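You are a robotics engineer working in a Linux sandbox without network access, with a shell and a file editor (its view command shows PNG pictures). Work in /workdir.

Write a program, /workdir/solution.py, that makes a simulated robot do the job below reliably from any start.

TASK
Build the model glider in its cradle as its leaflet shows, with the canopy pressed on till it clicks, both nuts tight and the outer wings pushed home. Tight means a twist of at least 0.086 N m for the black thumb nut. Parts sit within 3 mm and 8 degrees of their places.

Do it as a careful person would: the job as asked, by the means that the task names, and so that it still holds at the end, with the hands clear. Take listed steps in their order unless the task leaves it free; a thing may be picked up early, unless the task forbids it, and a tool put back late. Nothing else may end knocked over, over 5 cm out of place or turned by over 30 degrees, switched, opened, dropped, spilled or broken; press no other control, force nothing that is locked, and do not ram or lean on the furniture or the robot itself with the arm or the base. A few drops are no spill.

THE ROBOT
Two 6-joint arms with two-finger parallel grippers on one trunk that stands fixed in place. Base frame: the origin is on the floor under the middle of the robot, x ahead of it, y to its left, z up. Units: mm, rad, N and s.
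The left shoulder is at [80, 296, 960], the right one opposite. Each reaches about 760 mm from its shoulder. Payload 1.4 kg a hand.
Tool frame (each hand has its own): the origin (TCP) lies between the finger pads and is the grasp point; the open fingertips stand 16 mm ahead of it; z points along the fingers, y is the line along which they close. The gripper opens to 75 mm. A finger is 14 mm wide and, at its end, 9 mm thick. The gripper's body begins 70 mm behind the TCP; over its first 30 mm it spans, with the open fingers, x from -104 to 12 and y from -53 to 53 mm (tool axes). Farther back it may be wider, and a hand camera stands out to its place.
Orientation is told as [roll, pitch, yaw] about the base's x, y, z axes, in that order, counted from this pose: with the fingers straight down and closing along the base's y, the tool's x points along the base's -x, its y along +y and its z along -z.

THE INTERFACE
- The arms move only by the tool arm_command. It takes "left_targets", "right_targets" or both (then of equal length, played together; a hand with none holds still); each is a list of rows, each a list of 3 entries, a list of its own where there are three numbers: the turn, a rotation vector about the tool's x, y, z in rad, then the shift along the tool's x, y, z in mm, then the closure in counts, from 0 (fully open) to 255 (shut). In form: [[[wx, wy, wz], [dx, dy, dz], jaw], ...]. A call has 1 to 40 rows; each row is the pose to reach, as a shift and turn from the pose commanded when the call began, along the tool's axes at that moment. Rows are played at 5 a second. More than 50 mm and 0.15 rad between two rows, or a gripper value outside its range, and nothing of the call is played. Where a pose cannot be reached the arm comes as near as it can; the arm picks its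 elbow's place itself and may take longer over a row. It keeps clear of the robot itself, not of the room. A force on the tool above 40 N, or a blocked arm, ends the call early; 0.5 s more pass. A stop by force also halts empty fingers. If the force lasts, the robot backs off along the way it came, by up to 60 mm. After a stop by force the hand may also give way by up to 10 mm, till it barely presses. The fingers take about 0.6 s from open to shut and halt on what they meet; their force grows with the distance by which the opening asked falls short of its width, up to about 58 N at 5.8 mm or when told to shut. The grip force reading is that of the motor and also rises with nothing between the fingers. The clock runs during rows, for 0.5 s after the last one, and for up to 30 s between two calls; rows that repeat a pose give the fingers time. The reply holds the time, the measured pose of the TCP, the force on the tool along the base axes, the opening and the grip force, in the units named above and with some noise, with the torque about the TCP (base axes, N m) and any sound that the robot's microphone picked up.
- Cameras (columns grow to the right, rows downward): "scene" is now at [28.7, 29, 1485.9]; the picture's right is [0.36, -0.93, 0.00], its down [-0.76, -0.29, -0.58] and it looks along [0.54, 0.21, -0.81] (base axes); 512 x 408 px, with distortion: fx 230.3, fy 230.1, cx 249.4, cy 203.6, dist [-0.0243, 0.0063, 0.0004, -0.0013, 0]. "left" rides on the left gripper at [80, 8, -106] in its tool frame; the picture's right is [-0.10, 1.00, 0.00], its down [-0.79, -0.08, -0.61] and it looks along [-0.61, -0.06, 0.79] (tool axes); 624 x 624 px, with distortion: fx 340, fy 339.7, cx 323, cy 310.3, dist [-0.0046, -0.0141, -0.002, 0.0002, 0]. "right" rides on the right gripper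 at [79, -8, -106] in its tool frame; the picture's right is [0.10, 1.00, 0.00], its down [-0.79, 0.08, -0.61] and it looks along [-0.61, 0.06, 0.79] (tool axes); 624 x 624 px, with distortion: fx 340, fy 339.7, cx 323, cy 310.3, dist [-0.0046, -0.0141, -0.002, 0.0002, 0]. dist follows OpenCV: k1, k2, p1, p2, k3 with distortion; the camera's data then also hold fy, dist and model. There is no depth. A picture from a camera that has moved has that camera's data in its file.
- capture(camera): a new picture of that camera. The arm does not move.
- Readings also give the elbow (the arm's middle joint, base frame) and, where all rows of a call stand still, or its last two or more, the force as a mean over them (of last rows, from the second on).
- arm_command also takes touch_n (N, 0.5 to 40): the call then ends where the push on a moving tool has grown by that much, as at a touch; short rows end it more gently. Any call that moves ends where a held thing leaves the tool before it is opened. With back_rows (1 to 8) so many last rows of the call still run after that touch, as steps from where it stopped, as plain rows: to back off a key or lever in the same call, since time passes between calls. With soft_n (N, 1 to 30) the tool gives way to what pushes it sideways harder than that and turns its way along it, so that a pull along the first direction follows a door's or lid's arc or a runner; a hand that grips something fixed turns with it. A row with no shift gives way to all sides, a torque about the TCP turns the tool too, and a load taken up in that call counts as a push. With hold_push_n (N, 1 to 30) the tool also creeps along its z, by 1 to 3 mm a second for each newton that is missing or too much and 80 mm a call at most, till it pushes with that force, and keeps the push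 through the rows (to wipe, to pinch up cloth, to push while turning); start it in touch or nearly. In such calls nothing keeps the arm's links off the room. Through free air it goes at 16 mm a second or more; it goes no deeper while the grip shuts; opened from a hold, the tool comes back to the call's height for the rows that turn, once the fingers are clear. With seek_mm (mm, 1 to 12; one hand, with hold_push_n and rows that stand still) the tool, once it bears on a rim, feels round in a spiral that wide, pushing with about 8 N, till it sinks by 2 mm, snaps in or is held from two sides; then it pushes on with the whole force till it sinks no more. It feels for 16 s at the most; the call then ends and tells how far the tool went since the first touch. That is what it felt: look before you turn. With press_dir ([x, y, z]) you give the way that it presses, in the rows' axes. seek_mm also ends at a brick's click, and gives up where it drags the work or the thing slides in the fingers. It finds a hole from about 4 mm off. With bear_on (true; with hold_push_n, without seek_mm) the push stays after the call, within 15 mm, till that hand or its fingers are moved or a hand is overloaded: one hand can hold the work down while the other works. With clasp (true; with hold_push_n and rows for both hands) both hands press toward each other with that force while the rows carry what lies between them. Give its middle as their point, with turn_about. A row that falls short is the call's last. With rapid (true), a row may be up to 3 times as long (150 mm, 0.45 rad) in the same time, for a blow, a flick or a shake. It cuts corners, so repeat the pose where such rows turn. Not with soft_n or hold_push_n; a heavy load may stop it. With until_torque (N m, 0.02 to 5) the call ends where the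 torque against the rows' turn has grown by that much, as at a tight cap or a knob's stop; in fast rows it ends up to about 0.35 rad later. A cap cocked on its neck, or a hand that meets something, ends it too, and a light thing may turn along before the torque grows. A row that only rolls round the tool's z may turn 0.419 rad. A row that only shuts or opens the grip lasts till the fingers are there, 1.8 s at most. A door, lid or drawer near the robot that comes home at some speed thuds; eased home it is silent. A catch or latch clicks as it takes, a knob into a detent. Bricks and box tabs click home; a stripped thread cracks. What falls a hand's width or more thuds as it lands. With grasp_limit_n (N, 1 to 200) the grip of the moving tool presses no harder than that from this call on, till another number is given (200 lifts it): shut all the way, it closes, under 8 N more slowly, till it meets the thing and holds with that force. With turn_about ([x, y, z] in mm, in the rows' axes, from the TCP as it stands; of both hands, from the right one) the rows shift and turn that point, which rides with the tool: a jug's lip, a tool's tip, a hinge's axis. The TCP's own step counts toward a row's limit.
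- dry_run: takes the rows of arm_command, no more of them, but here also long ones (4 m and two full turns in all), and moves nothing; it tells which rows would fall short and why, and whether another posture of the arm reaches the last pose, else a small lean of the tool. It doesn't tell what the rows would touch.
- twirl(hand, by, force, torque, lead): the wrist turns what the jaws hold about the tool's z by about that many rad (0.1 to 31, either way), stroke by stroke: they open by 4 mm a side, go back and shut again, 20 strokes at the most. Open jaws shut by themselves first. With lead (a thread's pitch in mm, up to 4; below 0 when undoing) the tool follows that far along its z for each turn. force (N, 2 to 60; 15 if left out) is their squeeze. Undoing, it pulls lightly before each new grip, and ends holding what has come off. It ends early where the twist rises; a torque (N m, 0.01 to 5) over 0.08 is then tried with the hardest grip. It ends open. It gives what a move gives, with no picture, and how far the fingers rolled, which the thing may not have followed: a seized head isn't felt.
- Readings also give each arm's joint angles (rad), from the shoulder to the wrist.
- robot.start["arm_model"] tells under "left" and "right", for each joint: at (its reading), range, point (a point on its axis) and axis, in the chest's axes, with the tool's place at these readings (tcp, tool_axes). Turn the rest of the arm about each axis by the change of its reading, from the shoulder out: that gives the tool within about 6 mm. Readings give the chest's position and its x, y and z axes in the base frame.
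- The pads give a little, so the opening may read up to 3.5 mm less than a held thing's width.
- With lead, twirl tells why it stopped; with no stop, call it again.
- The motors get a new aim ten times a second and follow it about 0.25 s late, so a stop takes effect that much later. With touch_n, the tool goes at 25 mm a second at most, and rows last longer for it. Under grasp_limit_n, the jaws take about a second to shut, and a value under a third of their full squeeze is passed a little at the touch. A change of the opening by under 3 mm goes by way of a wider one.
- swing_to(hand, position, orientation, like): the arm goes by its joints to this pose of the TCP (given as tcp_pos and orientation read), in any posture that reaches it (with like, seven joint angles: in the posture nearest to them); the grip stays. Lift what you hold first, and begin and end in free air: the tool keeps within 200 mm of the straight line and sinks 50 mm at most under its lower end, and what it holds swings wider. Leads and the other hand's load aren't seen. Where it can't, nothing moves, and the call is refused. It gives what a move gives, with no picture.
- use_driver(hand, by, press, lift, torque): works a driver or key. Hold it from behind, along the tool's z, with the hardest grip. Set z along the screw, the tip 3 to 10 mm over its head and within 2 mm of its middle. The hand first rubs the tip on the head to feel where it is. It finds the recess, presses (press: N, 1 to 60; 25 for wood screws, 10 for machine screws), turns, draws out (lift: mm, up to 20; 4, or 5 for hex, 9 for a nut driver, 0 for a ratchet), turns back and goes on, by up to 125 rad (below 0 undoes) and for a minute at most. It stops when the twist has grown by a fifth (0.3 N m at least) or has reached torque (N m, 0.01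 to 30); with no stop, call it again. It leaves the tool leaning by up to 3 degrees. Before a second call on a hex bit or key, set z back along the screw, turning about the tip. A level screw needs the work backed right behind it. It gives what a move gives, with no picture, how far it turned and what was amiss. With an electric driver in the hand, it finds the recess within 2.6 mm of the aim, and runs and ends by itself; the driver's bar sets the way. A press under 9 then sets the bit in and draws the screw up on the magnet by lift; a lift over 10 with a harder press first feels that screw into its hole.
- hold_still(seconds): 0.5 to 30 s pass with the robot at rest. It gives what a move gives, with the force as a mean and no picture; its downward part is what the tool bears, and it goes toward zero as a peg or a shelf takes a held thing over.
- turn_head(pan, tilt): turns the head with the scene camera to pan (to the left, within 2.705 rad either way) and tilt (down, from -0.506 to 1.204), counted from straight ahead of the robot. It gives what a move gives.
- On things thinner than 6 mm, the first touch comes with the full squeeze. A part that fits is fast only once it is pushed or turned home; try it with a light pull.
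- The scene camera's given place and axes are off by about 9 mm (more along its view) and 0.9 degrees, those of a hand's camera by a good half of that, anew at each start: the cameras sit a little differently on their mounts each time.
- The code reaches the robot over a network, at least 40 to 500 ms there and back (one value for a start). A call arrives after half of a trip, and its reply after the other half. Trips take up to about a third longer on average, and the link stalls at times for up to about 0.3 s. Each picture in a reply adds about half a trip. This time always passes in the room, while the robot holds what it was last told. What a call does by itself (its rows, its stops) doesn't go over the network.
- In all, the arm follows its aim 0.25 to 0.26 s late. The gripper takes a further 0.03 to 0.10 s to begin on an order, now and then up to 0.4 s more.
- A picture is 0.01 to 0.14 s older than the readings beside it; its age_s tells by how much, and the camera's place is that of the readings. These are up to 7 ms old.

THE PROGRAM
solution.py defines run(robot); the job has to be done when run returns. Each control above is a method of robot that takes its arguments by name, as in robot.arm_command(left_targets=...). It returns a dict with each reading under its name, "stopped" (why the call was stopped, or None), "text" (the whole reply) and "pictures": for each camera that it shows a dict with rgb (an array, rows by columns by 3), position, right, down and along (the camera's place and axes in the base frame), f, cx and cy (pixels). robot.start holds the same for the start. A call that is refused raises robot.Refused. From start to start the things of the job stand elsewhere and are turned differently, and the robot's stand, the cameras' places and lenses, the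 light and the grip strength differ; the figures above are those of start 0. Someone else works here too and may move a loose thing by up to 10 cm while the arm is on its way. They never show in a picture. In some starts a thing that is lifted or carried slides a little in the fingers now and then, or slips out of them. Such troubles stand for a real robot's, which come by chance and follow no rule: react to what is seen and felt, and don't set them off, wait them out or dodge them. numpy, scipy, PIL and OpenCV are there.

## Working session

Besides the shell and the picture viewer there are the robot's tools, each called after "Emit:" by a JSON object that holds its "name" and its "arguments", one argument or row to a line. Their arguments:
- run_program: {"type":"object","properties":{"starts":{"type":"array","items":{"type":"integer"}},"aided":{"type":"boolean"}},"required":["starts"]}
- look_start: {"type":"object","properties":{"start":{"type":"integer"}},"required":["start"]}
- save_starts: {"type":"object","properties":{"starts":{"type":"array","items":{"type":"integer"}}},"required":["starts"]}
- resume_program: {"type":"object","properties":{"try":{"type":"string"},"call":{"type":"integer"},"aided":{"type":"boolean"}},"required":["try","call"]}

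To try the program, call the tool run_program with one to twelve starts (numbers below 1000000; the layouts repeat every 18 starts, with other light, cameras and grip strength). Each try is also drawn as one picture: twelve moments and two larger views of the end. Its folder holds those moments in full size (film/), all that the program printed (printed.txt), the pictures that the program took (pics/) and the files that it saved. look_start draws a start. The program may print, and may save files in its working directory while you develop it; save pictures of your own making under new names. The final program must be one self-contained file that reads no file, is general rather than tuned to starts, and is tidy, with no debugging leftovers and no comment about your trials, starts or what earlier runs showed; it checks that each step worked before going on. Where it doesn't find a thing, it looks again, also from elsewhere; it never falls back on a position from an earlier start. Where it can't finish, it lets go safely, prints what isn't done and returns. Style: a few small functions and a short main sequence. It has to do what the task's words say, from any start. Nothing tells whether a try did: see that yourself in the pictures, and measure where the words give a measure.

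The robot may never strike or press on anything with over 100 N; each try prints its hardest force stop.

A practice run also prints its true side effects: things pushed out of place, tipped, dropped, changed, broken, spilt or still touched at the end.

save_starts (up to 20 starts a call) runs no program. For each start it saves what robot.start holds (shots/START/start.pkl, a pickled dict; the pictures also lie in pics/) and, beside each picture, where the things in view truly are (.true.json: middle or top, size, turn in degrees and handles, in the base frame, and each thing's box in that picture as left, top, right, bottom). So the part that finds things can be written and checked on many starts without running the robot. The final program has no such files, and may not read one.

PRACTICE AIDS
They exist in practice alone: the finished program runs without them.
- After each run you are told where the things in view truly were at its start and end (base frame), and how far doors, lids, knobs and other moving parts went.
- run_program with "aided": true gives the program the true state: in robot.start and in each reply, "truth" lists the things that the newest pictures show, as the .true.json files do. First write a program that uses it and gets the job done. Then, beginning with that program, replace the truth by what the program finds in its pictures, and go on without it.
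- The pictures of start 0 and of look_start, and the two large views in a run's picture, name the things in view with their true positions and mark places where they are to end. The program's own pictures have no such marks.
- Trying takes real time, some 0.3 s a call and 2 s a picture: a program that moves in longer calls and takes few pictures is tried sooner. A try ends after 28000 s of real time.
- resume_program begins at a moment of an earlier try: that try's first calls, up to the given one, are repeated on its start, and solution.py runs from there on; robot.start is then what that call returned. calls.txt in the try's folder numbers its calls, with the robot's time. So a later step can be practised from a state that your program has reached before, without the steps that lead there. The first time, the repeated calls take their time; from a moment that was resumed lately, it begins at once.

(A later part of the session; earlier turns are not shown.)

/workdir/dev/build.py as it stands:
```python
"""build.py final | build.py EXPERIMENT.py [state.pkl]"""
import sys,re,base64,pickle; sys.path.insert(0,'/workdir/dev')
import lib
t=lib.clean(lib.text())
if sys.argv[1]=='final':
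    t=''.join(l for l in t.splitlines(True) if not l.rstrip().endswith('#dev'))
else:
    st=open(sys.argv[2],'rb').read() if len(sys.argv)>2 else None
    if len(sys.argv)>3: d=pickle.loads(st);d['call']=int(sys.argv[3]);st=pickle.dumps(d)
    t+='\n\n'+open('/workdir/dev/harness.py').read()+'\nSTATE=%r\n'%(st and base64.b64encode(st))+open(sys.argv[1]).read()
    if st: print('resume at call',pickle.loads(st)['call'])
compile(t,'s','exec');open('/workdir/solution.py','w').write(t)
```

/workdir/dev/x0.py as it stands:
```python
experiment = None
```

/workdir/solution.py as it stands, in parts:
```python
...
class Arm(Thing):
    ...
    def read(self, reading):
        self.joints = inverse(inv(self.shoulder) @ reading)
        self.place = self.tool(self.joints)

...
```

```bash
cd /workdir && export OMP_NUM_THREADS=1 && python3 dev/build.py dev/x0.py && timeout 200 python3 dev/mock.py "(3,)" 2>&1 | tail -15
```

```text
3 23s 335 calls STOPOVER fin left 1.3 [530.4 176.9 760.0 0.0 0.0 0.5] | POKE right 2.5 [-12 -52 3 39 -37 87] | PRESS left [-13 5 23 -16 -43 -38] | st left24 | st left8
```

```bash
cd /workdir && cat dev/build.py && ls
```

```text
"""build.py final | build.py EXPERIMENT.py [state.pkl]"""
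import sys,re,base64,pickle; sys.path.insert(0,'/workdir/dev')
import lib
t=lib.clean(lib.text())
if sys.argv[1]=='final':
    t=''.join(l for l in t.splitlines(True) if not l.rstrip().endswith('#dev'))
else:
    st=open(sys.argv[2],'rb').read() if len(sys.argv)>2 else None
    if len(sys.argv)>3: d=pickle.loads(st);d['call']=int(sys.argv[3]);st=pickle.dumps(d)
    t+='\n\n'+open('/workdir/dev/harness.py').read()+'\nSTATE=%r\n'%(st and base64.b64encode(st))+open(sys.argv[1]).read()
    if st: print('resume at call',pickle.loads(st)['call'])
compile(t,'s','exec');open('/workdir/solution.py','w').write(t)
dev
old
pics
runs
shots
solution.py
src
start0
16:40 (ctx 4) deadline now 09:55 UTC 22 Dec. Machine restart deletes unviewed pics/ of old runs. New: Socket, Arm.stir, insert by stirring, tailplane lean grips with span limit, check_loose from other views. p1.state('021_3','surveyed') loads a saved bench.
```

```bash
cd /workdir && export OMP_NUM_THREADS=1 && nproc && (for s in 0 7 11 14; do timeout 150 python3 dev/mock.py "($s,)" 2>&1 | tail -3 | cut -c1-250 & done; wait); python3 dev/build.py final && cp -r src old/src_035 && cp solution.py old/solution_035.py && python3 -c "
import ast,sys
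t=open('solution.py').read(); ast.parse(t); print(len(t.splitlines()))
import solution; print(solution.run)
" && grep -n -E "open\(|truth|#dev|pickle|log\(" solution.py | head; python3 -m pyflakes solution.py 2>&1 | head
```

```text
1
7 56s 353 calls STOPOVER pod left 1.6 [391.4 397.6 740.0 0.0 0.0 -0.8] | STOPOVER fin left 1.2 [526.0 191.0 760.0 0.0 0.0 0.5] | POKE right 1.7 [-14 -44 3 21 -45 46] | PRESS left [-13 5 23 -16 -43 -38] | st left24 | st left8
14 61s 294 calls STOPOVER tail nut left 2.5 [414.0 195.0 740.0 -0.0 -0.0 -2.4] | st right24 | st right24
11 61s 342 calls STOPOVER pod left 1.2 [440.3 105.0 740.0 0.0 0.0 0.0] | STOPOVER fin left 1.3 [561.4 135.3 760.0 0.0 0.0 0.2] | POKE right 1.6 [-14 -44 3 12 -39 33] | PRESS right [-14 -1 24 3 -40 10] | st right24 | st right17
0 79s 353 calls STOPOVER pod left 1.1 [474.0 351.3 740.0 0.0 0.0 1.6] | STOPOVER fin left 1.4 [610.8 271.0 760.0 0.0 0.0 0.3] | STOPOVER tailplane None 0.0 [0.0 0.0 0.0 0.0 0.0 1.0] | WRENCH left -2.0 [-4 6 18 -20 -36 -54] [0.00 0.00 0.00 0.00 0.00 0
2189
<function run at 0x7f7382944400>
401:            off_light = (self.light - np.clip(self.light, np.log(darkest + 10), np.log(lightest + 10))) / 0.15
418:    return (rgb + 12) / (rgb + 12).sum(-1, keepdims=True), np.log(rgb.max(-1) + 10)
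python3.13: No module named pyflakes
```

Emit:
{"name": "run_program", "arguments": {
  "starts": [1000,1001,1002,1003,1004,1005,1006,1007,1008,1009,1010,1011],
  "aided": false
}}

```text
start 1000: the program ran to its end; ended at 2052 s after 947 calls; force stops 0; side effects: none; picture: runs/035_start1000/film.png
truly, at the start (base frame, mm): white fuselage middle [563.0, -136.0, 783.0], turned -90.0 degrees; brass nose weight middle [350.0, 182.0, 752.0], turned -104.0 degrees; yellow flight battery middle [490.0, 267.0, 752.0], turned 39.0 degrees; white wing centre middle [433.0, 0.0, 763.0], turned -73.0 degrees; orange tailplane middle [516.0, 25.0, 761.0], turned -73.0 degrees; grey motor pod middle [434.0, 190.0, 769.0], turned 109.0 degrees; blue fin middle [559.0, 215.0, 782.0], turned -90.0 degrees; red outer wing middle [318.0, 13.0, 763.0], turned -82.0 degrees; green outer wing middle [358.0, 332.0, 763.0], turned -123.0 degrees; blue canopy middle [597.0, 490.0, 751.0], turned 101.0 degrees; black thumb nut middle [515.0, 428.0, 745.0], turned 10.0 degrees; black thumb nut middle [544.0, 365.0, 745.0], turned 65.0 degrees; red wing's holder middle [317.0, 25.0, 749.0], turned -82.0 degrees; green wing's holder middle [351.0, 322.0, 749.0], turned -123.0 degrees; tailplane holder middle [476.0, 13.0, 749.0], turned -73.0 degrees; fin holder middle [550.0, 255.0, 750.0], turned -90.0 degrees
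truly, at the end (base frame, mm): white fuselage middle [469.0, 130.0, 797.0], turned -90.0 degrees; white wing centre middle [441.0, 130.0, 821.0], turned -90.0 degrees; orange tailplane middle [593.0, 131.0, 805.0], turned -91.0 degrees; grey motor pod middle [489.0, 130.0, 831.0], turned -90.0 degrees; blue fin middle [638.0, 130.0, 824.0], turned -90.0 degrees; red outer wing middle [441.0, 1.0, 829.0], turned -90.0 degrees; green outer wing middle [441.0, 259.0, 829.0], turned -90.0 degrees; blue canopy middle [360.0, 130.0, 811.0], turned -90.0 degrees; black thumb nut middle [431.0, 130.0, 831.0], turned -103.0 degrees; green wing's holder middle [351.0, 322.0, 749.0], turned -123.0 degrees; wing jig middle [389.0, 730.0, 763.0], turned -90.0 degrees; brass joiner tube middle [527.0, 730.0, 762.0], turned -90.0 degrees
Trouble with the canopy: the canopy is not where it was.
Trouble with the canopy: the canopy has not clicked.

start 1001: the program ran to its end; ended at 2191 s after 1035 calls; force stops 0; side effects: none; picture: runs/035_start1001/film.png
truly, at the start (base frame, mm): white fuselage middle [454.0, -323.0, 783.0], turned -88.0 degrees; brass nose weight middle [265.0, 281.0, 752.0], turned 110.0 degrees; yellow flight battery middle [394.0, 262.0, 752.0], turned -137.0 degrees; white wing centre middle [453.0, -125.0, 763.0], turned -115.0 degrees; orange tailplane middle [532.0, -162.0, 761.0], turned -115.0 degrees; grey motor pod middle [426.0, 87.0, 769.0], turned -52.0 degrees; blue fin middle [584.0, 58.0, 782.0], turned -80.0 degrees; red outer wing middle [309.0, -164.0, 763.0], turned -92.0 degrees; green outer wing middle [332.0, 129.0, 763.0], turned -88.0 degrees; blue canopy middle [466.0, 193.0, 751.0], turned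 -107.0 degrees; black thumb nut middle [449.0, 276.0, 745.0], turned -68.0 degrees; black thumb nut middle [499.0, 256.0, 745.0], turned -125.0 degrees; green wing's holder middle [332.0, 117.0, 749.0], turned -88.0 degrees; red wing's holder middle [309.0, -152.0, 749.0], turned -92.0 degrees; tailplane holder middle [494.0, -144.0, 749.0], turned -115.0 degrees; fin holder middle [568.0, 96.0, 750.0], turned -80.0 degrees
truly, at the end (base frame, mm): white fuselage middle [469.0, -20.0, 797.0], turned -90.0 degrees; white wing centre middle [441.0, -20.0, 821.0], turned -91.0 degrees; orange tailplane middle [593.0, -19.0, 805.0], turned -91.0 degrees; grey motor pod middle [489.0, -19.0, 831.0], turned -90.0 degrees; blue fin middle [638.0, -20.0, 824.0], turned -90.0 degrees; red outer wing middle [439.0, -149.0, 829.0], turned -91.0 degrees; green outer wing middle [442.0, 109.0, 829.0], turned -91.0 degrees; blue canopy middle [360.0, -20.0, 811.0], turned -90.0 degrees; black thumb nut middle [587.0, -20.0, 813.0], turned -179.0 degrees; black thumb nut middle [431.0, -20.0, 831.0], turned 133.0 degrees; wing jig middle [389.0, 580.0, 763.0], turned -90.0 degrees; brass joiner tube middle [527.0, 580.0, 762.0], turned -90.0 degrees; spruce spar middle [550.0, 580.0, 761.0], turned -90.0 degrees; fuselage holder middle [460.0, -322.0, 756.0], turned -88.0 degrees; spruce spar middle [573.0, 580.0, 761.0], turned -90.0 degrees; stick holder middle [575.0, 580.0, 751.0], turned -90.0 degrees
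Trouble with the pod: the pod lies elsewhere.
Trouble with the pod: the pod is not where it was.
Trouble with the pod: the pod lies elsewhere.

start 1002: the program ran to its end; ended at 2160 s after 1007 calls; force stops 0; side effects: none; picture: runs/035_start1002/film.png
truly, at the start (base frame, mm): white fuselage middle [622.0, -354.0, 783.0], turned -88.0 degrees; brass nose weight middle [522.0, 228.0, 752.0], turned 11.0 degrees; yellow flight battery middle [358.0, 183.0, 752.0], turned -174.0 degrees; white wing centre middle [492.0, -166.0, 763.0], turned -102.0 degrees; orange tailplane middle [578.0, -184.0, 761.0], turned -102.0 degrees; grey motor pod middle [523.0, 96.0, 769.0], turned 124.0 degrees; blue fin middle [632.0, 28.0, 782.0], turned -88.0 degrees; red outer wing middle [385.0, -251.0, 763.0], turned -94.0 degrees; green outer wing middle [404.0, 50.0, 763.0], turned -93.0 degrees; blue canopy middle [440.0, 226.0, 751.0], turned 16.0 degrees; black thumb nut middle [531.0, 171.0, 745.0], turned 13.0 degrees; black thumb nut middle [587.0, 223.0, 745.0], turned -62.0 degrees; red wing's holder middle [386.0, -239.0, 749.0], turned -94.0 degrees; wing jig middle [439.0, 530.0, 763.0], turned -90.0 degrees; green wing's holder middle [403.0, 38.0, 749.0], turned -93.0 degrees; tailplane holder middle [536.0, -175.0, 749.0], turned -102.0 degrees
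truly, at the end (base frame, mm): white fuselage middle [518.0, -70.0, 797.0], turned -90.0 degrees; white wing centre middle [489.0, -70.0, 821.0], turned -90.0 degrees; orange tailplane middle [643.0, -70.0, 805.0], turned -91.0 degrees; grey motor pod middle [538.0, -70.0, 831.0], turned -90.0 degrees; blue fin middle [686.0, -70.0, 824.0], turned -90.0 degrees; red outer wing middle [490.0, -199.0, 829.0], turned -90.0 degrees; green outer wing middle [488.0, 59.0, 829.0], turned -90.0 degrees; blue canopy middle [409.0, -70.0, 811.0], turned -90.0 degrees; black thumb nut middle [635.0, -70.0, 813.0], turned -42.0 degrees; black thumb nut middle [479.0, -70.0, 831.0], turned -140.0 degrees; wing jig middle [439.0, 530.0, 763.0], turned -90.0 degrees; red wing's holder middle [386.0, -239.0, 749.0], turned -94.0 degrees; brass joiner tube middle [577.0, 530.0, 762.0], turned -90.0 degrees; seventh rib middle [423.0, 823.0, 762.0], turned 0.0 degrees
Trouble with the red wing: the red wing has slid in the fingers.

start 1003: the program ran to its end; ended at 2237 s after 1035 calls; force stops 0; side effects: none; picture: runs/035_start1003/film.png
truly, at the start (base frame, mm): white fuselage middle [421.0, -330.0, 783.0], turned -91.0 degrees; brass nose weight middle [527.0, 124.0, 752.0], turned -156.0 degrees; yellow flight battery middle [395.0, 190.0, 752.0], turned 180.0 degrees; white wing centre middle [481.0, -204.0, 763.0], turned -59.0 degrees; orange tailplane middle [556.0, -159.0, 761.0], turned -59.0 degrees; grey motor pod middle [442.0, 31.0, 769.0], turned -84.0 degrees; blue fin middle [601.0, 52.0, 782.0], turned -86.0 degrees; red outer wing middle [326.0, -142.0, 763.0], turned -119.0 degrees; green outer wing middle [320.0,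 160.0, 763.0], turned -94.0 degrees; blue canopy middle [302.0, 311.0, 751.0], turned -171.0 degrees; black thumb nut middle [522.0, 286.0, 745.0], turned -92.0 degrees; black thumb nut middle [606.0, 216.0, 745.0], turned -121.0 degrees; red wing's holder middle [332.0, -132.0, 749.0], turned -119.0 degrees; fuselage holder middle [427.0, -330.0, 756.0], turned -91.0 degrees; wing jig middle [389.0, 580.0, 763.0], turned -90.0 degrees; tailplane holder middle [520.0, -181.0, 749.0], turned -59.0 degrees
truly, at the end (base frame, mm): white fuselage middle [468.0, -20.0, 797.0], turned -90.0 degrees; white wing centre middle [439.0, -20.0, 821.0], turned -90.0 degrees; orange tailplane middle [592.0, -20.0, 805.0], turned -90.0 degrees; grey motor pod middle [488.0, -20.0, 831.0], turned -90.0 degrees; blue fin middle [636.0, -20.0, 825.0], turned -90.0 degrees; red outer wing middle [440.0, -149.0, 829.0], turned -90.0 degrees; green outer wing middle [438.0, 109.0, 829.0], turned -90.0 degrees; blue canopy middle [359.0, -19.0, 811.0], turned -91.0 degrees; black thumb nut middle [429.0, -20.0, 831.0], turned 171.0 degrees; black thumb nut middle [585.0, -20.0, 813.0], turned -160.0 degrees; wing jig middle [389.0, 580.0, 763.0], turned -90.0 degrees; fuselage holder middle [427.0, -330.0, 756.0], turned -91.0 degrees; brass joiner tube middle [527.0, 580.0, 762.0], turned -90.0 degrees; spruce spar middle [550.0, 580.0, 761.0], turned -90.0 degrees; spruce spar middle [573.0, 580.0, 761.0], turned -90.0 degrees; stick holder middle [575.0, 580.0, 751.0], turned -90.0 degrees
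Trouble with the pod: the pod is not where it was.
Trouble with the canopy: the canopy has not clicked.

start 1004: the program ran to its end; ended at 1892 s after 842 calls; force stops 0; side effects: none; picture: runs/035_start1004/film.png
truly, at the start (base frame, mm): white fuselage middle [434.0, -367.0, 783.0], turned -85.0 degrees; brass nose weight middle [412.0, -18.0, 752.0], turned 35.0 degrees; yellow flight battery middle [278.0, 230.0, 752.0], turned 5.0 degrees; white wing centre middle [380.0, -193.0, 763.0], turned -105.0 degrees; orange tailplane middle [464.0, -216.0, 761.0], turned -105.0 degrees; grey motor pod middle [410.0, 271.0, 769.0], turned 176.0 degrees; blue fin middle [496.0, 38.0, 782.0], turned -84.0 degrees; red outer wing middle [257.0, -231.0, 763.0], turned -86.0 degrees; green outer wing middle [263.0, 89.0, 763.0], turned -81.0 degrees; blue canopy middle [359.0, 57.0, 751.0], turned -16.0 degrees; black thumb nut middle [357.0, 161.0, 745.0], turned -165.0 degrees; black thumb nut middle [546.0, 84.0, 745.0], turned 158.0 degrees; wing jig middle [339.0, 530.0, 763.0], turned -90.0 degrees; red wing's holder middle [257.0, -219.0, 749.0], turned -86.0 degrees; brass joiner tube middle [477.0, 530.0, 762.0], turned -90.0 degrees; spruce spar middle [500.0, 530.0, 761.0], turned -90.0 degrees
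truly, at the end (base frame, mm): white fuselage middle [418.0, -70.0, 797.0], turned -90.0 degrees; white wing centre middle [389.0, -70.0, 821.0], turned -90.0 degrees; orange tailplane middle [542.0, -70.0, 805.0], turned -89.0 degrees; grey motor pod middle [438.0, -69.0, 831.0], turned -90.0 degrees; blue fin middle [586.0, -70.0, 824.0], turned -90.0 degrees; red outer wing middle [390.0, -199.0, 829.0], turned -89.0 degrees; green outer wing middle [388.0, 59.0, 829.0], turned -90.0 degrees; blue canopy middle [309.0, -70.0, 811.0], turned -90.0 degrees; black thumb nut middle [379.0, -70.0, 831.0], turned 54.0 degrees; black thumb nut middle [535.0, -70.0, 813.0], turned 36.0 degrees; wing jig middle [339.0, 530.0, 763.0], turned -90.0 degrees; brass joiner tube middle [477.0, 530.0, 762.0], turned -90.0 degrees; spruce spar middle [500.0, 530.0, 761.0], turned -90.0 degrees; fuselage holder middle [440.0, -367.0, 756.0], turned -85.0 degrees; spruce spar middle [523.0, 530.0, 761.0], turned -90.0 degrees; stick holder middle [525.0, 530.0, 751.0], turned -90.0 degrees
Trouble with the battery: the battery lies elsewhere.
Trouble with the battery: the battery lies elsewhere.
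Trouble with the battery: neither arm can bring the battery to its seat.

start 1005: the program ran to its end; ended at 1948 s after 860 calls; force stops 0; side effects: none; picture: runs/035_start1005/film.png
truly, at the start (base frame, mm): white fuselage middle [488.0, -317.0, 783.0], turned -96.0 degrees; brass nose weight middle [357.0, 287.0, 752.0], turned 175.0 degrees; yellow flight battery middle [228.0, 343.0, 752.0], turned 153.0 degrees; white wing centre middle [424.0, -180.0, 763.0], turned -87.0 degrees; orange tailplane middle [511.0, -175.0, 761.0], turned -87.0 degrees; grey motor pod middle [389.0, 120.0, 769.0], turned 17.0 degrees; blue fin middle [499.0, 78.0, 782.0], turned -90.0 degrees; red outer wing middle [301.0, -167.0, 763.0], turned -76.0 degrees; green outer wing middle [287.0, 113.0, 763.0], turned -101.0 degrees; blue canopy middle [465.0, 265.0, 751.0], turned 118.0 degrees; black thumb nut middle [381.0, 235.0, 745.0], turned 129.0 degrees; black thumb nut middle [558.0, 64.0, 745.0], turned 149.0 degrees; red wing's holder middle [298.0, -155.0, 749.0], turned -76.0 degrees; green wing's holder middle [285.0, 102.0, 749.0], turned -101.0 degrees; fin holder middle [490.0, 118.0, 750.0], turned -90.0 degrees; tailplane holder middle [469.0, -178.0, 749.0], turned -87.0 degrees
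truly, at the end (base frame, mm): white fuselage middle [419.0, -20.0, 797.0], turned -90.0 degrees; white wing centre middle [391.0, -20.0, 821.0], turned -90.0 degrees; orange tailplane middle [544.0, -20.0, 805.0], turned -90.0 degrees; grey motor pod middle [439.0, -20.0, 831.0], turned -90.0 degrees; blue fin middle [588.0, -20.0, 824.0], turned -90.0 degrees; red outer wing middle [392.0, -149.0, 829.0], turned -90.0 degrees; green outer wing middle [390.0, 109.0, 829.0], turned -89.0 degrees; blue canopy middle [310.0, -20.0, 811.0], turned -89.0 degrees; black thumb nut middle [537.0, -20.0, 813.0], turned 179.0 degrees; black thumb nut middle [381.0, -20.0, 831.0], turned 124.0 degrees; wing jig middle [339.0, 580.0, 763.0], turned -90.0 degrees; brass joiner tube middle [477.0, 580.0, 762.0], turned -90.0 degrees; spruce spar middle [500.0, 580.0, 761.0], turned -90.0 degrees; spruce spar middle [523.0, 580.0, 761.0], turned -90.0 degrees; stick holder middle [525.0, 580.0, 751.0], turned -90.0 degrees; balsa leading edge middle [546.0, 580.0, 763.0], turned -90.0 degrees
Trouble with the wing nut: the wing nut lies elsewhere.

start 1006: the program ran to its end; ended at 2427 s after 1060 calls; force stops 0; side effects: none; picture: runs/035_start1006/film.png
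truly, at the start (base frame, mm): white fuselage middle [512.0, -334.0, 783.0], turned -84.0 degrees; brass nose weight middle [377.0, 37.0, 752.0], turned 100.0 degrees; yellow flight battery middle [427.0, 347.0, 752.0], turned 86.0 degrees; white wing centre middle [403.0, -159.0, 763.0], turned -125.0 degrees; orange tailplane middle [475.0, -209.0, 761.0], turned -125.0 degrees; grey motor pod middle [470.0, 102.0, 769.0], turned -38.0 degrees; blue fin middle [516.0, 39.0, 782.0], turned -88.0 degrees; red outer wing middle [257.0, -145.0, 763.0], turned -90.0 degrees; green outer wing middle [283.0, 198.0, 763.0], turned -91.0 degrees; blue canopy middle [388.0, 134.0, 751.0], turned -2.0 degrees; black thumb nut middle [451.0, 170.0, 745.0], turned -115.0 degrees; black thumb nut middle [558.0, 113.0, 745.0], turned 89.0 degrees; tailplane holder middle [440.0, -185.0, 749.0], turned -125.0 degrees; red wing's holder middle [257.0, -133.0, 749.0], turned -90.0 degrees; wing jig middle [339.0, 580.0, 763.0], turned -90.0 degrees; fuselage holder middle [519.0, -333.0, 756.0], turned -84.0 degrees
truly, at the end (base frame, mm): white fuselage middle [418.0, -20.0, 797.0], turned -90.0 degrees; white wing centre middle [390.0, -20.0, 821.0], turned -91.0 degrees; orange tailplane middle [542.0, -20.0, 805.0], turned -92.0 degrees; grey motor pod middle [438.0, -20.0, 831.0], turned -90.0 degrees; blue fin middle [587.0, -20.0, 824.0], turned -90.0 degrees; red outer wing middle [387.0, -149.0, 829.0], turned -92.0 degrees; green outer wing middle [391.0, 110.0, 829.0], turned -90.0 degrees; blue canopy middle [310.0, -20.0, 811.0], turned -89.0 degrees; black thumb nut middle [380.0, -20.0, 831.0], turned -1.0 degrees; black thumb nut middle [536.0, -20.0,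 813.0], turned 25.0 degrees; wing jig middle [339.0, 580.0, 763.0], turned -90.0 degrees; brass joiner tube middle [477.0, 580.0, 762.0], turned -90.0 degrees; spruce spar middle [500.0, 580.0, 761.0], turned -90.0 degrees; spruce spar middle [523.0, 580.0, 761.0], turned -90.0 degrees; stick holder middle [525.0, 580.0, 751.0], turned -90.0 degrees; balsa leading edge middle [546.0, 580.0, 763.0], turned -90.0 degrees
Trouble with the battery: the battery lies elsewhere.
Trouble with the red wing: the red wing has slid in the fingers.

start 1007: the program ran to its end; ended at 2410 s after 964 calls; force stops 0; side effects: none; picture: runs/035_start1007/film.png
truly, at the start (base frame, mm): white fuselage middle [499.0, -374.0, 783.0], turned -91.0 degrees; brass nose weight middle [359.0, 180.0, 752.0], turned 57.0 degrees; yellow flight battery middle [565.0, 170.0, 752.0], turned 151.0 degrees; white wing centre middle [481.0, -203.0, 763.0], turned -79.0 degrees; orange tailplane middle [566.0, -187.0, 761.0], turned -79.0 degrees; grey motor pod middle [581.0, 255.0, 769.0], turned -165.0 degrees; blue fin middle [574.0, 31.0, 782.0], turned -87.0 degrees; red outer wing middle [381.0, -239.0, 763.0], turned -91.0 degrees; green outer wing middle [370.0, 69.0, 763.0], turned -90.0 degrees; blue canopy middle [459.0, 164.0, 751.0], turned -28.0 degrees; black thumb nut middle [496.0, 259.0, 745.0], turned 156.0 degrees; black thumb nut middle [491.0, 65.0, 745.0], turned -117.0 degrees; red wing's holder middle [382.0, -227.0, 749.0], turned -91.0 degrees; wing jig middle [439.0, 530.0, 763.0], turned -90.0 degrees; tailplane holder middle [525.0, -195.0, 749.0], turned -79.0 degrees; fuselage holder middle [505.0, -374.0, 756.0], turned -91.0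 degrees
truly, at the end (base frame, mm): white fuselage middle [518.0, -70.0, 797.0], turned -90.0 degrees; white wing centre middle [490.0, -70.0, 821.0], turned -91.0 degrees; orange tailplane middle [642.0, -70.0, 805.0], turned -91.0 degrees; grey motor pod middle [538.0, -70.0, 831.0], turned -90.0 degrees; blue fin middle [686.0, -70.0, 824.0], turned -90.0 degrees; red outer wing middle [488.0, -199.0, 829.0], turned -91.0 degrees; green outer wing middle [491.0, 59.0, 829.0], turned -91.0 degrees; blue canopy middle [409.0, -70.0, 811.0], turned -89.0 degrees; black thumb nut middle [479.0, -70.0, 831.0], turned -97.0 degrees; wing jig middle [439.0, 530.0, 763.0], turned -90.0 degrees; fuselage holder middle [505.0, -374.0, 756.0], turned -91.0 degrees; red wing's holder middle [382.0, -227.0, 749.0], turned -91.0 degrees; brass joiner tube middle [577.0, 530.0, 762.0], turned -90.0 degrees

start 1008: the program ran to its end; ended at 2375 s after 1052 calls; force stops 0; side effects: none; picture: runs/035_start1008/film.png
truly, at the start (base frame, mm): white fuselage middle [506.0, -175.0, 783.0], turned -95.0 degrees; brass nose weight middle [495.0, 285.0, 752.0], turned -49.0 degrees; yellow flight battery middle [510.0, 197.0, 752.0], turned 170.0 degrees; white wing centre middle [520.0, -14.0, 763.0], turned -93.0 degrees; orange tailplane middle [607.0, -18.0, 761.0], turned -93.0 degrees; grey motor pod middle [452.0, 191.0, 769.0], turned 91.0 degrees; blue fin middle [640.0, 196.0, 782.0], turned -75.0 degrees; red outer wing middle [388.0, -23.0, 763.0], turned -91.0 degrees; green outer wing middle [377.0, 286.0, 763.0], turned -92.0 degrees; blue canopy middle [401.0, 446.0, 751.0], turned 16.0 degrees; black thumb nut middle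 [469.0, 450.0, 745.0], turned 14.0 degrees; black thumb nut middle [508.0, 415.0, 745.0], turned -89.0 degrees; green wing's holder middle [377.0, 274.0, 749.0], turned -92.0 degrees; red wing's holder middle [388.0, -11.0, 749.0], turned -91.0 degrees; fin holder middle [621.0, 232.0, 750.0], turned -75.0 degrees; fuselage holder middle [512.0, -175.0, 756.0], turned -95.0 degrees
truly, at the end (base frame, mm): white fuselage middle [518.0, 130.0, 797.0], turned -90.0 degrees; white wing centre middle [489.0, 131.0, 821.0], turned -90.0 degrees; orange tailplane middle [642.0, 131.0, 805.0], turned -91.0 degrees; grey motor pod middle [538.0, 130.0, 831.0], turned -90.0 degrees; blue fin middle [687.0, 130.0, 824.0], turned -90.0 degrees; red outer wing middle [488.0, 1.0, 829.0], turned -90.0 degrees; green outer wing middle [488.0, 260.0, 829.0], turned -90.0 degrees; blue canopy middle [409.0, 130.0, 811.0], turned -90.0 degrees; black thumb nut middle [479.0, 130.0, 831.0], turned -115.0 degrees; wing jig middle [439.0, 730.0, 763.0], turned -90.0 degrees; green wing's holder middle [377.0, 274.0, 749.0], turned -92.0 degrees
Trouble with the fuselage: the cradle does not show in its place.
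Trouble with the fuselage: the fuselage does not sit in the fingers as it should.

start 1009: the program ran to its end; ended at 2470 s after 1057 calls; force stops 0; side effects: none; picture: runs/035_start1009/film.png
truly, at the start (base frame, mm): white fuselage middle [521.0, -233.0, 783.0], turned -92.0 degrees; brass nose weight middle [381.0, 431.0, 752.0], turned -156.0 degrees; yellow flight battery middle [353.0, 62.0, 752.0], turned -23.0 degrees; white wing centre middle [497.0, -81.0, 763.0], turned -99.0 degrees; orange tailplane middle [583.0, -95.0, 761.0], turned -99.0 degrees; grey motor pod middle [496.0, 217.0, 769.0], turned 54.0 degrees; blue fin middle [633.0, 153.0, 782.0], turned -82.0 degrees; red outer wing middle [353.0, -82.0, 763.0], turned -96.0 degrees; green outer wing middle [369.0, 188.0, 763.0], turned -64.0 degrees; blue canopy middle [476.0, 383.0, 751.0], turned 47.0 degrees; black thumb nut middle [620.0, 378.0, 745.0], turned -77.0 degrees; black thumb nut middle [587.0, 294.0, 745.0], turned -72.0 degrees; green wing's holder middle [374.0, 177.0, 749.0], turned -64.0 degrees; red wing's holder middle [354.0, -70.0, 749.0], turned -96.0 degrees; tailplane holder middle [541.0, -88.0, 749.0], turned -99.0 degrees; fin holder middle [618.0, 191.0, 750.0], turned -82.0 degrees
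truly, at the end (base frame, mm): white fuselage middle [518.0, 80.0, 797.0], turned -90.0 degrees; white wing centre middle [490.0, 80.0, 821.0], turned -91.0 degrees; orange tailplane middle [643.0, 80.0, 805.0], turned -91.0 degrees; grey motor pod middle [538.0, 80.0, 831.0], turned -90.0 degrees; blue fin middle [687.0, 80.0, 825.0], turned -90.0 degrees; red outer wing middle [487.0, -49.0, 829.0], turned -91.0 degrees; green outer wing middle [492.0, 209.0, 829.0], turned -91.0 degrees; blue canopy middle [409.0, 80.0, 811.0], turned -90.0 degrees; black thumb nut middle [479.0, 80.0, 831.0], turned -179.0 degrees; black thumb nut middle [635.0, 80.0, 813.0], turned -37.0 degrees; wing jig middle [439.0, 680.0, 763.0], turned -90.0 degrees

start 1010: the program ran to its end; ended at 2168 s after 883 calls; force stops 0; side effects: none; picture: runs/035_start1010/film.png
truly, at the start (base frame, mm): white fuselage middle [477.0, -384.0, 783.0], turned -86.0 degrees; brass nose weight middle [514.0, 49.0, 752.0], turned -68.0 degrees; yellow flight battery middle [487.0, 6.0, 752.0], turned 106.0 degrees; white wing centre middle [484.0, -225.0, 763.0], turned -87.0 degrees; orange tailplane middle [571.0, -220.0, 761.0], turned -87.0 degrees; grey motor pod middle [635.0, 181.0, 769.0], turned -80.0 degrees; blue fin middle [607.0, -6.0, 782.0], turned -87.0 degrees; red outer wing middle [366.0, -213.0, 763.0], turned -92.0 degrees; green outer wing middle [382.0, 115.0, 763.0], turned -83.0 degrees; blue canopy middle [501.0, 163.0, 751.0], turned -80.0 degrees; black thumb nut middle [507.0, 241.0, 745.0], turned 150.0 degrees; black thumb nut middle [574.0, 133.0, 745.0], turned -84.0 degrees; red wing's holder middle [367.0, -201.0, 749.0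], turned -92.0 degrees; wing jig middle [439.0, 530.0, 763.0], turned -90.0 degrees; tailplane holder middle [529.0, -222.0, 749.0], turned -87.0 degrees; fuselage holder middle [484.0, -384.0, 756.0], turned -86.0 degrees
truly, at the end (base frame, mm): white fuselage middle [518.0, -70.0, 797.0], turned -90.0 degrees; white wing centre middle [489.0, -70.0, 821.0], turned -89.0 degrees; orange tailplane middle [642.0, -70.0, 805.0], turned -90.0 degrees; grey motor pod middle [538.0, -69.0, 831.0], turned -90.0 degrees; blue fin middle [686.0, -70.0, 824.0], turned -90.0 degrees; red outer wing middle [489.0, -199.0, 829.0], turned -90.0 degrees; green outer wing middle [487.0, 59.0, 829.0], turned -89.0 degrees; blue canopy middle [409.0, -70.0, 811.0], turned -89.0 degrees; black thumb nut middle [479.0, -70.0, 831.0], turned 30.0 degrees; black thumb nut middle [635.0, -70.0, 813.0], turned -123.0 degrees; wing jig middle [439.0, 530.0, 763.0], turned -90.0 degrees; fuselage holder middle [484.0, -384.0, 756.0], turned -86.0 degrees; brass joiner tube middle [577.0, 530.0, 762.0], turned -90.0 degrees; red wing's holder middle [366.0, -201.0, 749.0], turned -92.0 degrees

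start 1011: the program ran to its end; ended at 2257 s after 1034 calls; force stops 0; side effects: none; picture: runs/035_start1011/film.png
truly, at the start (base frame, mm): white fuselage middle [564.0, -285.0, 783.0], turned -85.0 degrees; brass nose weight middle [570.0, 287.0, 752.0], turned -75.0 degrees; yellow flight battery middle [556.0, 383.0, 752.0], turned 107.0 degrees; white wing centre middle [519.0, -110.0, 763.0], turned -117.0 degrees; orange tailplane middle [597.0, -149.0, 761.0], turned -117.0 degrees; grey motor pod middle [463.0, 328.0, 769.0], turned -110.0 degrees; blue fin middle [578.0, 112.0, 782.0], turned -60.0 degrees; red outer wing middle [396.0, -117.0, 763.0], turned -105.0 degrees; green outer wing middle [385.0, 185.0, 763.0], turned -113.0 degrees; blue canopy middle [384.0, 375.0, 751.0], turned 171.0 degrees; black thumb nut middle [670.0, 345.0, 745.0], turned -67.0 degrees; black thumb nut middle [618.0, 270.0, 745.0], turned -47.0 degrees; red wing's holder middle [399.0, -105.0, 749.0], turned -105.0 degrees; tailplane holder middle [559.0, -130.0, 749.0], turned -117.0 degrees; wing jig middle [439.0, 630.0, 763.0], turned -90.0 degrees; fuselage holder middle [571.0, -284.0, 756.0], turned -85.0 degrees
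truly, at the end (base frame, mm): white fuselage middle [519.0, 31.0, 797.0], turned -90.0 degrees; white wing centre middle [491.0, 31.0, 821.0], turned -90.0 degrees; orange tailplane middle [644.0, 31.0, 805.0], turned -91.0 degrees; grey motor pod middle [539.0, 31.0, 831.0], turned -89.0 degrees; blue fin middle [688.0, 31.0, 824.0], turned -89.0 degrees; red outer wing middle [491.0, -98.0, 829.0], turned -90.0 degrees; green outer wing middle [490.0, 160.0, 829.0], turned -89.0 degrees; blue canopy middle [410.0, 31.0, 811.0], turned -90.0 degrees; black thumb nut middle [481.0, 31.0, 831.0], turned -172.0 degrees; black thumb nut middle [637.0, 31.0, 813.0], turned -40.0 degrees; wing jig middle [439.0, 630.0, 763.0], turned -90.0 degrees
Trouble with the battery: the battery lies elsewhere.
Trouble with the battery: the battery lies elsewhere.
```

```bash
cd /workdir; ls runs/035_start1000 runs/035_start1000/film; ls runs/035_start1000/pics | wc -l; head -c 1500 runs/035_start1000/calls.txt; echo; grep -n -i "twirl" runs/035_start1000/calls.txt | cut -c1-400; cat runs/035_start1000/printed.txt | head -20
```

```text
runs/035_start1000:
calls.txt
film
film.png
pics
printed.txt
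solution.py

runs/035_start1000/film:
00_0s.png
01_61s.png
02_109s.png
03_201s.png
04_316s.png
05_494s.png
06_683s.png
07_948s.png
08_1171s.png
09_1445s.png
10_1690s.png
11_2052s.png
464
1 6.3 s swing_to
2 7.2 s swing_to
3 13.4 s arm_command
4 15.1 s arm_command
5 15.3 s capture
6 20.7 s arm_command
7 20.9 s capture
8 29.1 s arm_command
9 29.3 s capture
10 32.7 s arm_command
11 33.0 s capture
12 37.2 s arm_command
13 37.4 s capture
14 42.6 s arm_command
15 42.8 s capture
16 55.3 s arm_command
17 60.5 s arm_command
18 60.7 s capture
19 67.9 s arm_command
20 68.1 s capture
21 78.3 s arm_command
22 83.3 s arm_command
23 83.5 s capture
24 90.2 s arm_command
25 90.4 s capture
26 99.7 s arm_command
27 102.6 s arm_command
28 102.8 s capture
29 108.8 s arm_command
30 109.0 s capture
31 118.1 s arm_command
32 118.3 s capture
33 132.7 s arm_command
34 135.4 s arm_command
35 135.7 s capture
36 145.0 s arm_command
37 145.2 s capture
38 151.5 s arm_command
39 154.6 s arm_command
40 154.8 s capture
41 159.6 s arm_command
42 162.3 s arm_command
43 162.5 s capture
44 166.4 s arm_command
45 166.5 s capture
46 171.5 s arm_command
47 175.6 s arm_command
48 175.8 s capture
49 182.0 s arm_command
50 184.2 s arm_command
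51 184.4 s capture
52 190.9 s arm_command
53 191.1 s capture
54 192.4 s arm_command
55 194.2 s arm_command
56 194.4 s capture
57 196.1 s arm_command
58 197.4 s arm_command
59 198.7 s arm_command
60 200.0 s arm_command
61 201.3 s arm_command
62 202.5 s arm_command
63 204.3 s arm_command
64 204.5 s capture
65 208.2 s arm_command
66 208.4 s capture
67 210.4 s arm_command
68 211.8 s arm_command
69 213.1 s arm_command
70 214.0 s arm_command
71 214.9 s arm_command
72 216
Trouble with the canopy: the canopy is not where it was.
Trouble with the canopy: the canopy has not clicked.
```

View /workdir/runs/035_start1000/film.png

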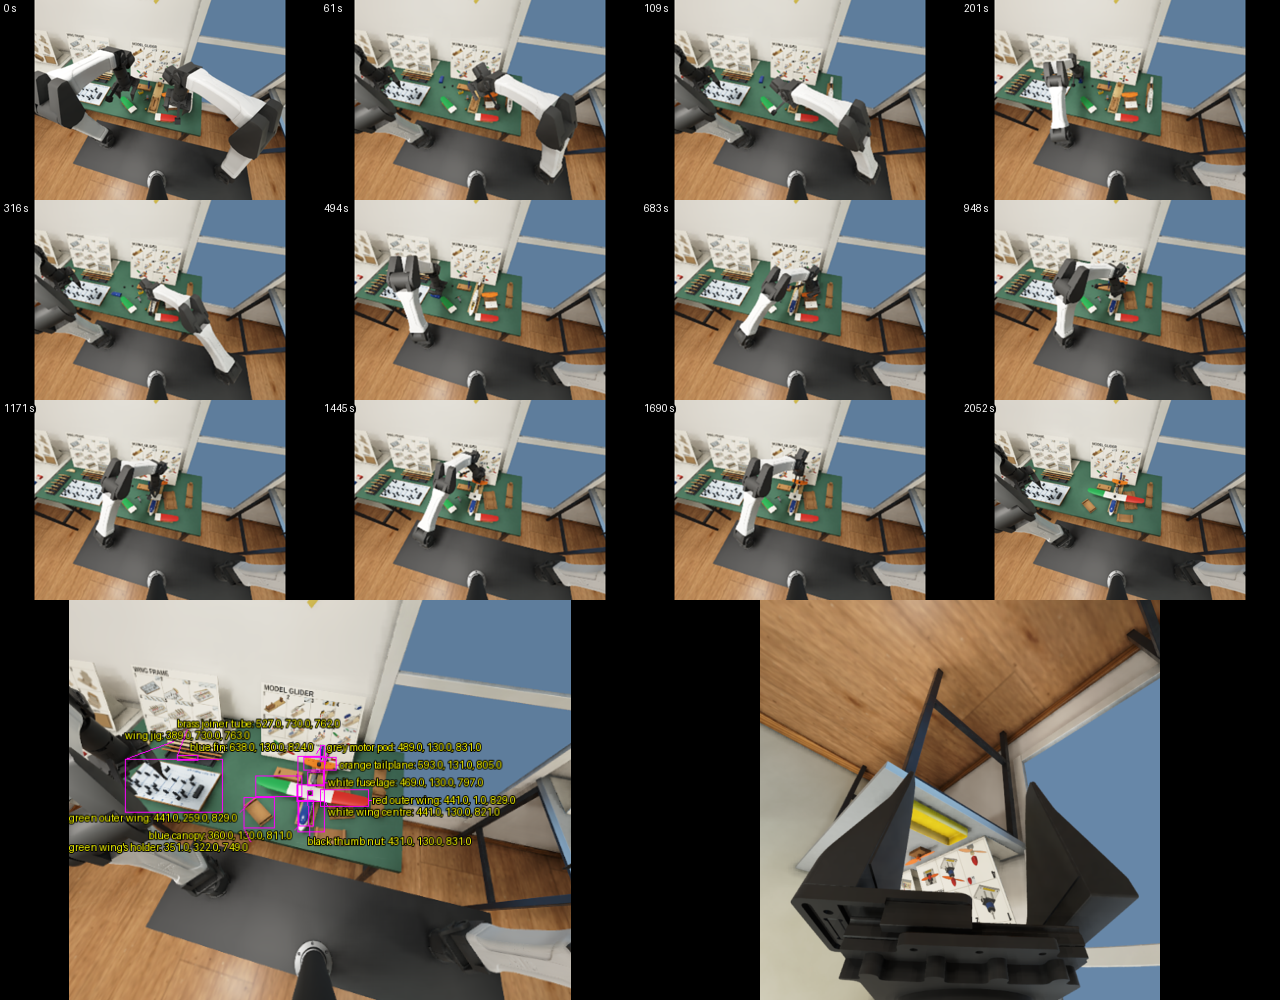

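```bash
cd /workdir && grep -n -E "^def |^class " solution.py | sed -n '1,200p' | awk -F'[ (:]' '{printf "%s:%s ", $1,$3}'; echo; grep -n -i -E "torque|twist|TIGHT" solution.py | cut -c1-200 | head -50; for s in 1000 1007 1008; do ls runs/035_start$s/pics | grep png | tail -30 | tr '\n' ' '; echo; done
```

```text
23:rx 27:ry 31:rz 35:pose 41:inv 45:apply 49:from_step 54:to_step 58:heading 62:raised 66:unit 70:turn_onto 75:spread 80:Shape 157:Thing 191:mirrored 196:box 200:slab 204:oblong 208:ring 213:upright 218:lying 223:cradle_shape 234:fuselage_shape 252:aerofoil 257:centre_shape 265:wing_shape 274:tailplane_shape 280:pod_shape 290:fin_shape 296:canopy_shape 302:battery_shape 307:weight_shape 312:nut_shape 316:rack_shape 322:trestle_shape 328:stand_shape 333:finger_shape 341:hand_shape 350:Picture 413:camera_pose 417:tint_and_light 421:pick 425:trace 442:edge_profile 455:gather 466:coarse_step 484:nearest_edges 493:fit 520:colour_scores 536:level_poses 543:guesses 587:Trouble 591:OutOfReach 595:Blocked 599:link_ends 605:forward 611:inverse 627:leeway 631:deflection 640:separation 645:steps_between 653:Arm 831:fingertips_at 837:backward 842:hold 851:grips 857:sidelong_grips 864:swivel 869:Socket 887:Part 969:glider_parts 1009:fixtures 1023:gaps 1036:hand_at 1040:is_hidden 1044:Bench 1247:strain 1253:crowding 1263:hindrance 1270:can_bring 1276:best_plan 1302:hinders 1309:when_due 1317:free_spots 1334:stopovers 1353:plan_onward 1362:plan_stopover 1380:plan_wrench 1394:plan_poke 1410:plan_touch 1420:plan_press 1427:plan_squaring 1433:plan_strokes 1454:refit 1463:fit_loose 1476:check_loose 1490:pin_down 1506:chain 1511:check_bedded 1526:check_body 1542:check_heading 1550:check_held 1570:top_colour 1578:check_seat 1604:lift 1614:draw_out 1630:take_off 1639:straddle 1658:grasp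 1673:take 1680:outlook 1694:bring 1707:unload 1714:let_go 1721:balance 1739:is_off_tongue 1749:watch 1764:insert 1791:put_in 1802:stand_in_slot 1813:lower 1827:set_down 1841:nudge 1852:poke 1864:wrench 1876:turn_on_rails 1893:check_askew 1911:press 1924:twist_home 1938:swing 1949:hangs_cocked 1959:reach_for 1972:turn_nut 1985:leave_nut 1990:tighten 2006:ease 2016:set_straight 2036:shift_to_reach 2050:find_way 2071:put_on 2084:fasten 2096:assemble 2109:free_hands 2121:find_again 2136:persist 2152:get_ready 2166:withdraw 2179:run 
742:        """Commands the joints through the path, and keeps track of where the command ends. False if a twist ended it."""
754:            if 'torque grew' in (reply['stopped'] or ''):
797:        """Takes the fingers through these poses, bearing with the force on what is there. False if a twist ended it."""
889:    It goes in just as well with any of its turns about the vertical, and at a pinch askew, to be twisted home later.
1421:    """A plan to press on the tailplane with a fingertip on either side of its stud, and to twist it between these angles."""
1912:    """Twists the tailplane between these angles, with the fingertips on top of it, so that it drops onto the pin."""
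1924:def twist_home(bench, plate):
1973:    """Takes the nut at the arc's start and turns it toward the arc's end. Returns the turns, and False if a twist ended them."""
1990:def tighten(bench, nut):
1991:    """Turns the nut down its stud, stroke by stroke, until it has thrice withstood a good twist."""
1996:            raise Trouble(f'the {nut.name} does not come tight')
1998:        options = dict(stride=17, until_torque=0.25) if stops else dict(sink=2 * (slack - total > 3), until_torque=0.15)
2085:    """Tightens the nut. If that clamps the wing centre askew, eases the nut, sets the centre straight and tightens anew."""
2087:    tighten(bench, nut)
2093:            tighten(bench, nut)
2105:        twist_home(bench, part)
919_left.png 928_left.png 930_left.png 934_left.png 937_left.png 939_left.png 941_left.png 943_left.png 945_left.png 947_left.png 949_left.png 951_left.png 953_left.png 955_left.png 957_left.png 963_left.png 965_left.png 968_left.png 974_left.png 976_left.png 980_left.png 983_left.png 985_left.png 987_left.png 989_left.png 991_left.png 993_left.png 995_left.png 997_left.png 999_left.png 
918_right.png 920_right.png 926_right.png 931_right.png 933_right.png 935_right.png 937_right.png 939_right.png 941_right.png 943_right.png 945_right.png 947_right.png 949_right.png 951_right.png 953_right.png 955_right.png 957_right.png 959_right.png 961_right.png 963_right.png 966_right.png 968_right.png 974_right.png 976_right.png 980_right.png 988_right.png 990_right.png 994_right.png 996_right.png 998_right.png 
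925_left.png 927_left.png 931_left.png 934_left.png 936_left.png 938_left.png 940_left.png 942_left.png 944_left.png 946_left.png 948_left.png 950_left.png 952_left.png 954_left.png 956_left.png 958_left.png 960_left.png 966_left.png 968_left.png 972_left.png 979_left.png 981_left.png 985_left.png 987_left.png 989_left.png 991_left.png 993_left.png 995_left.png 997_left.png 999_left.png 
```

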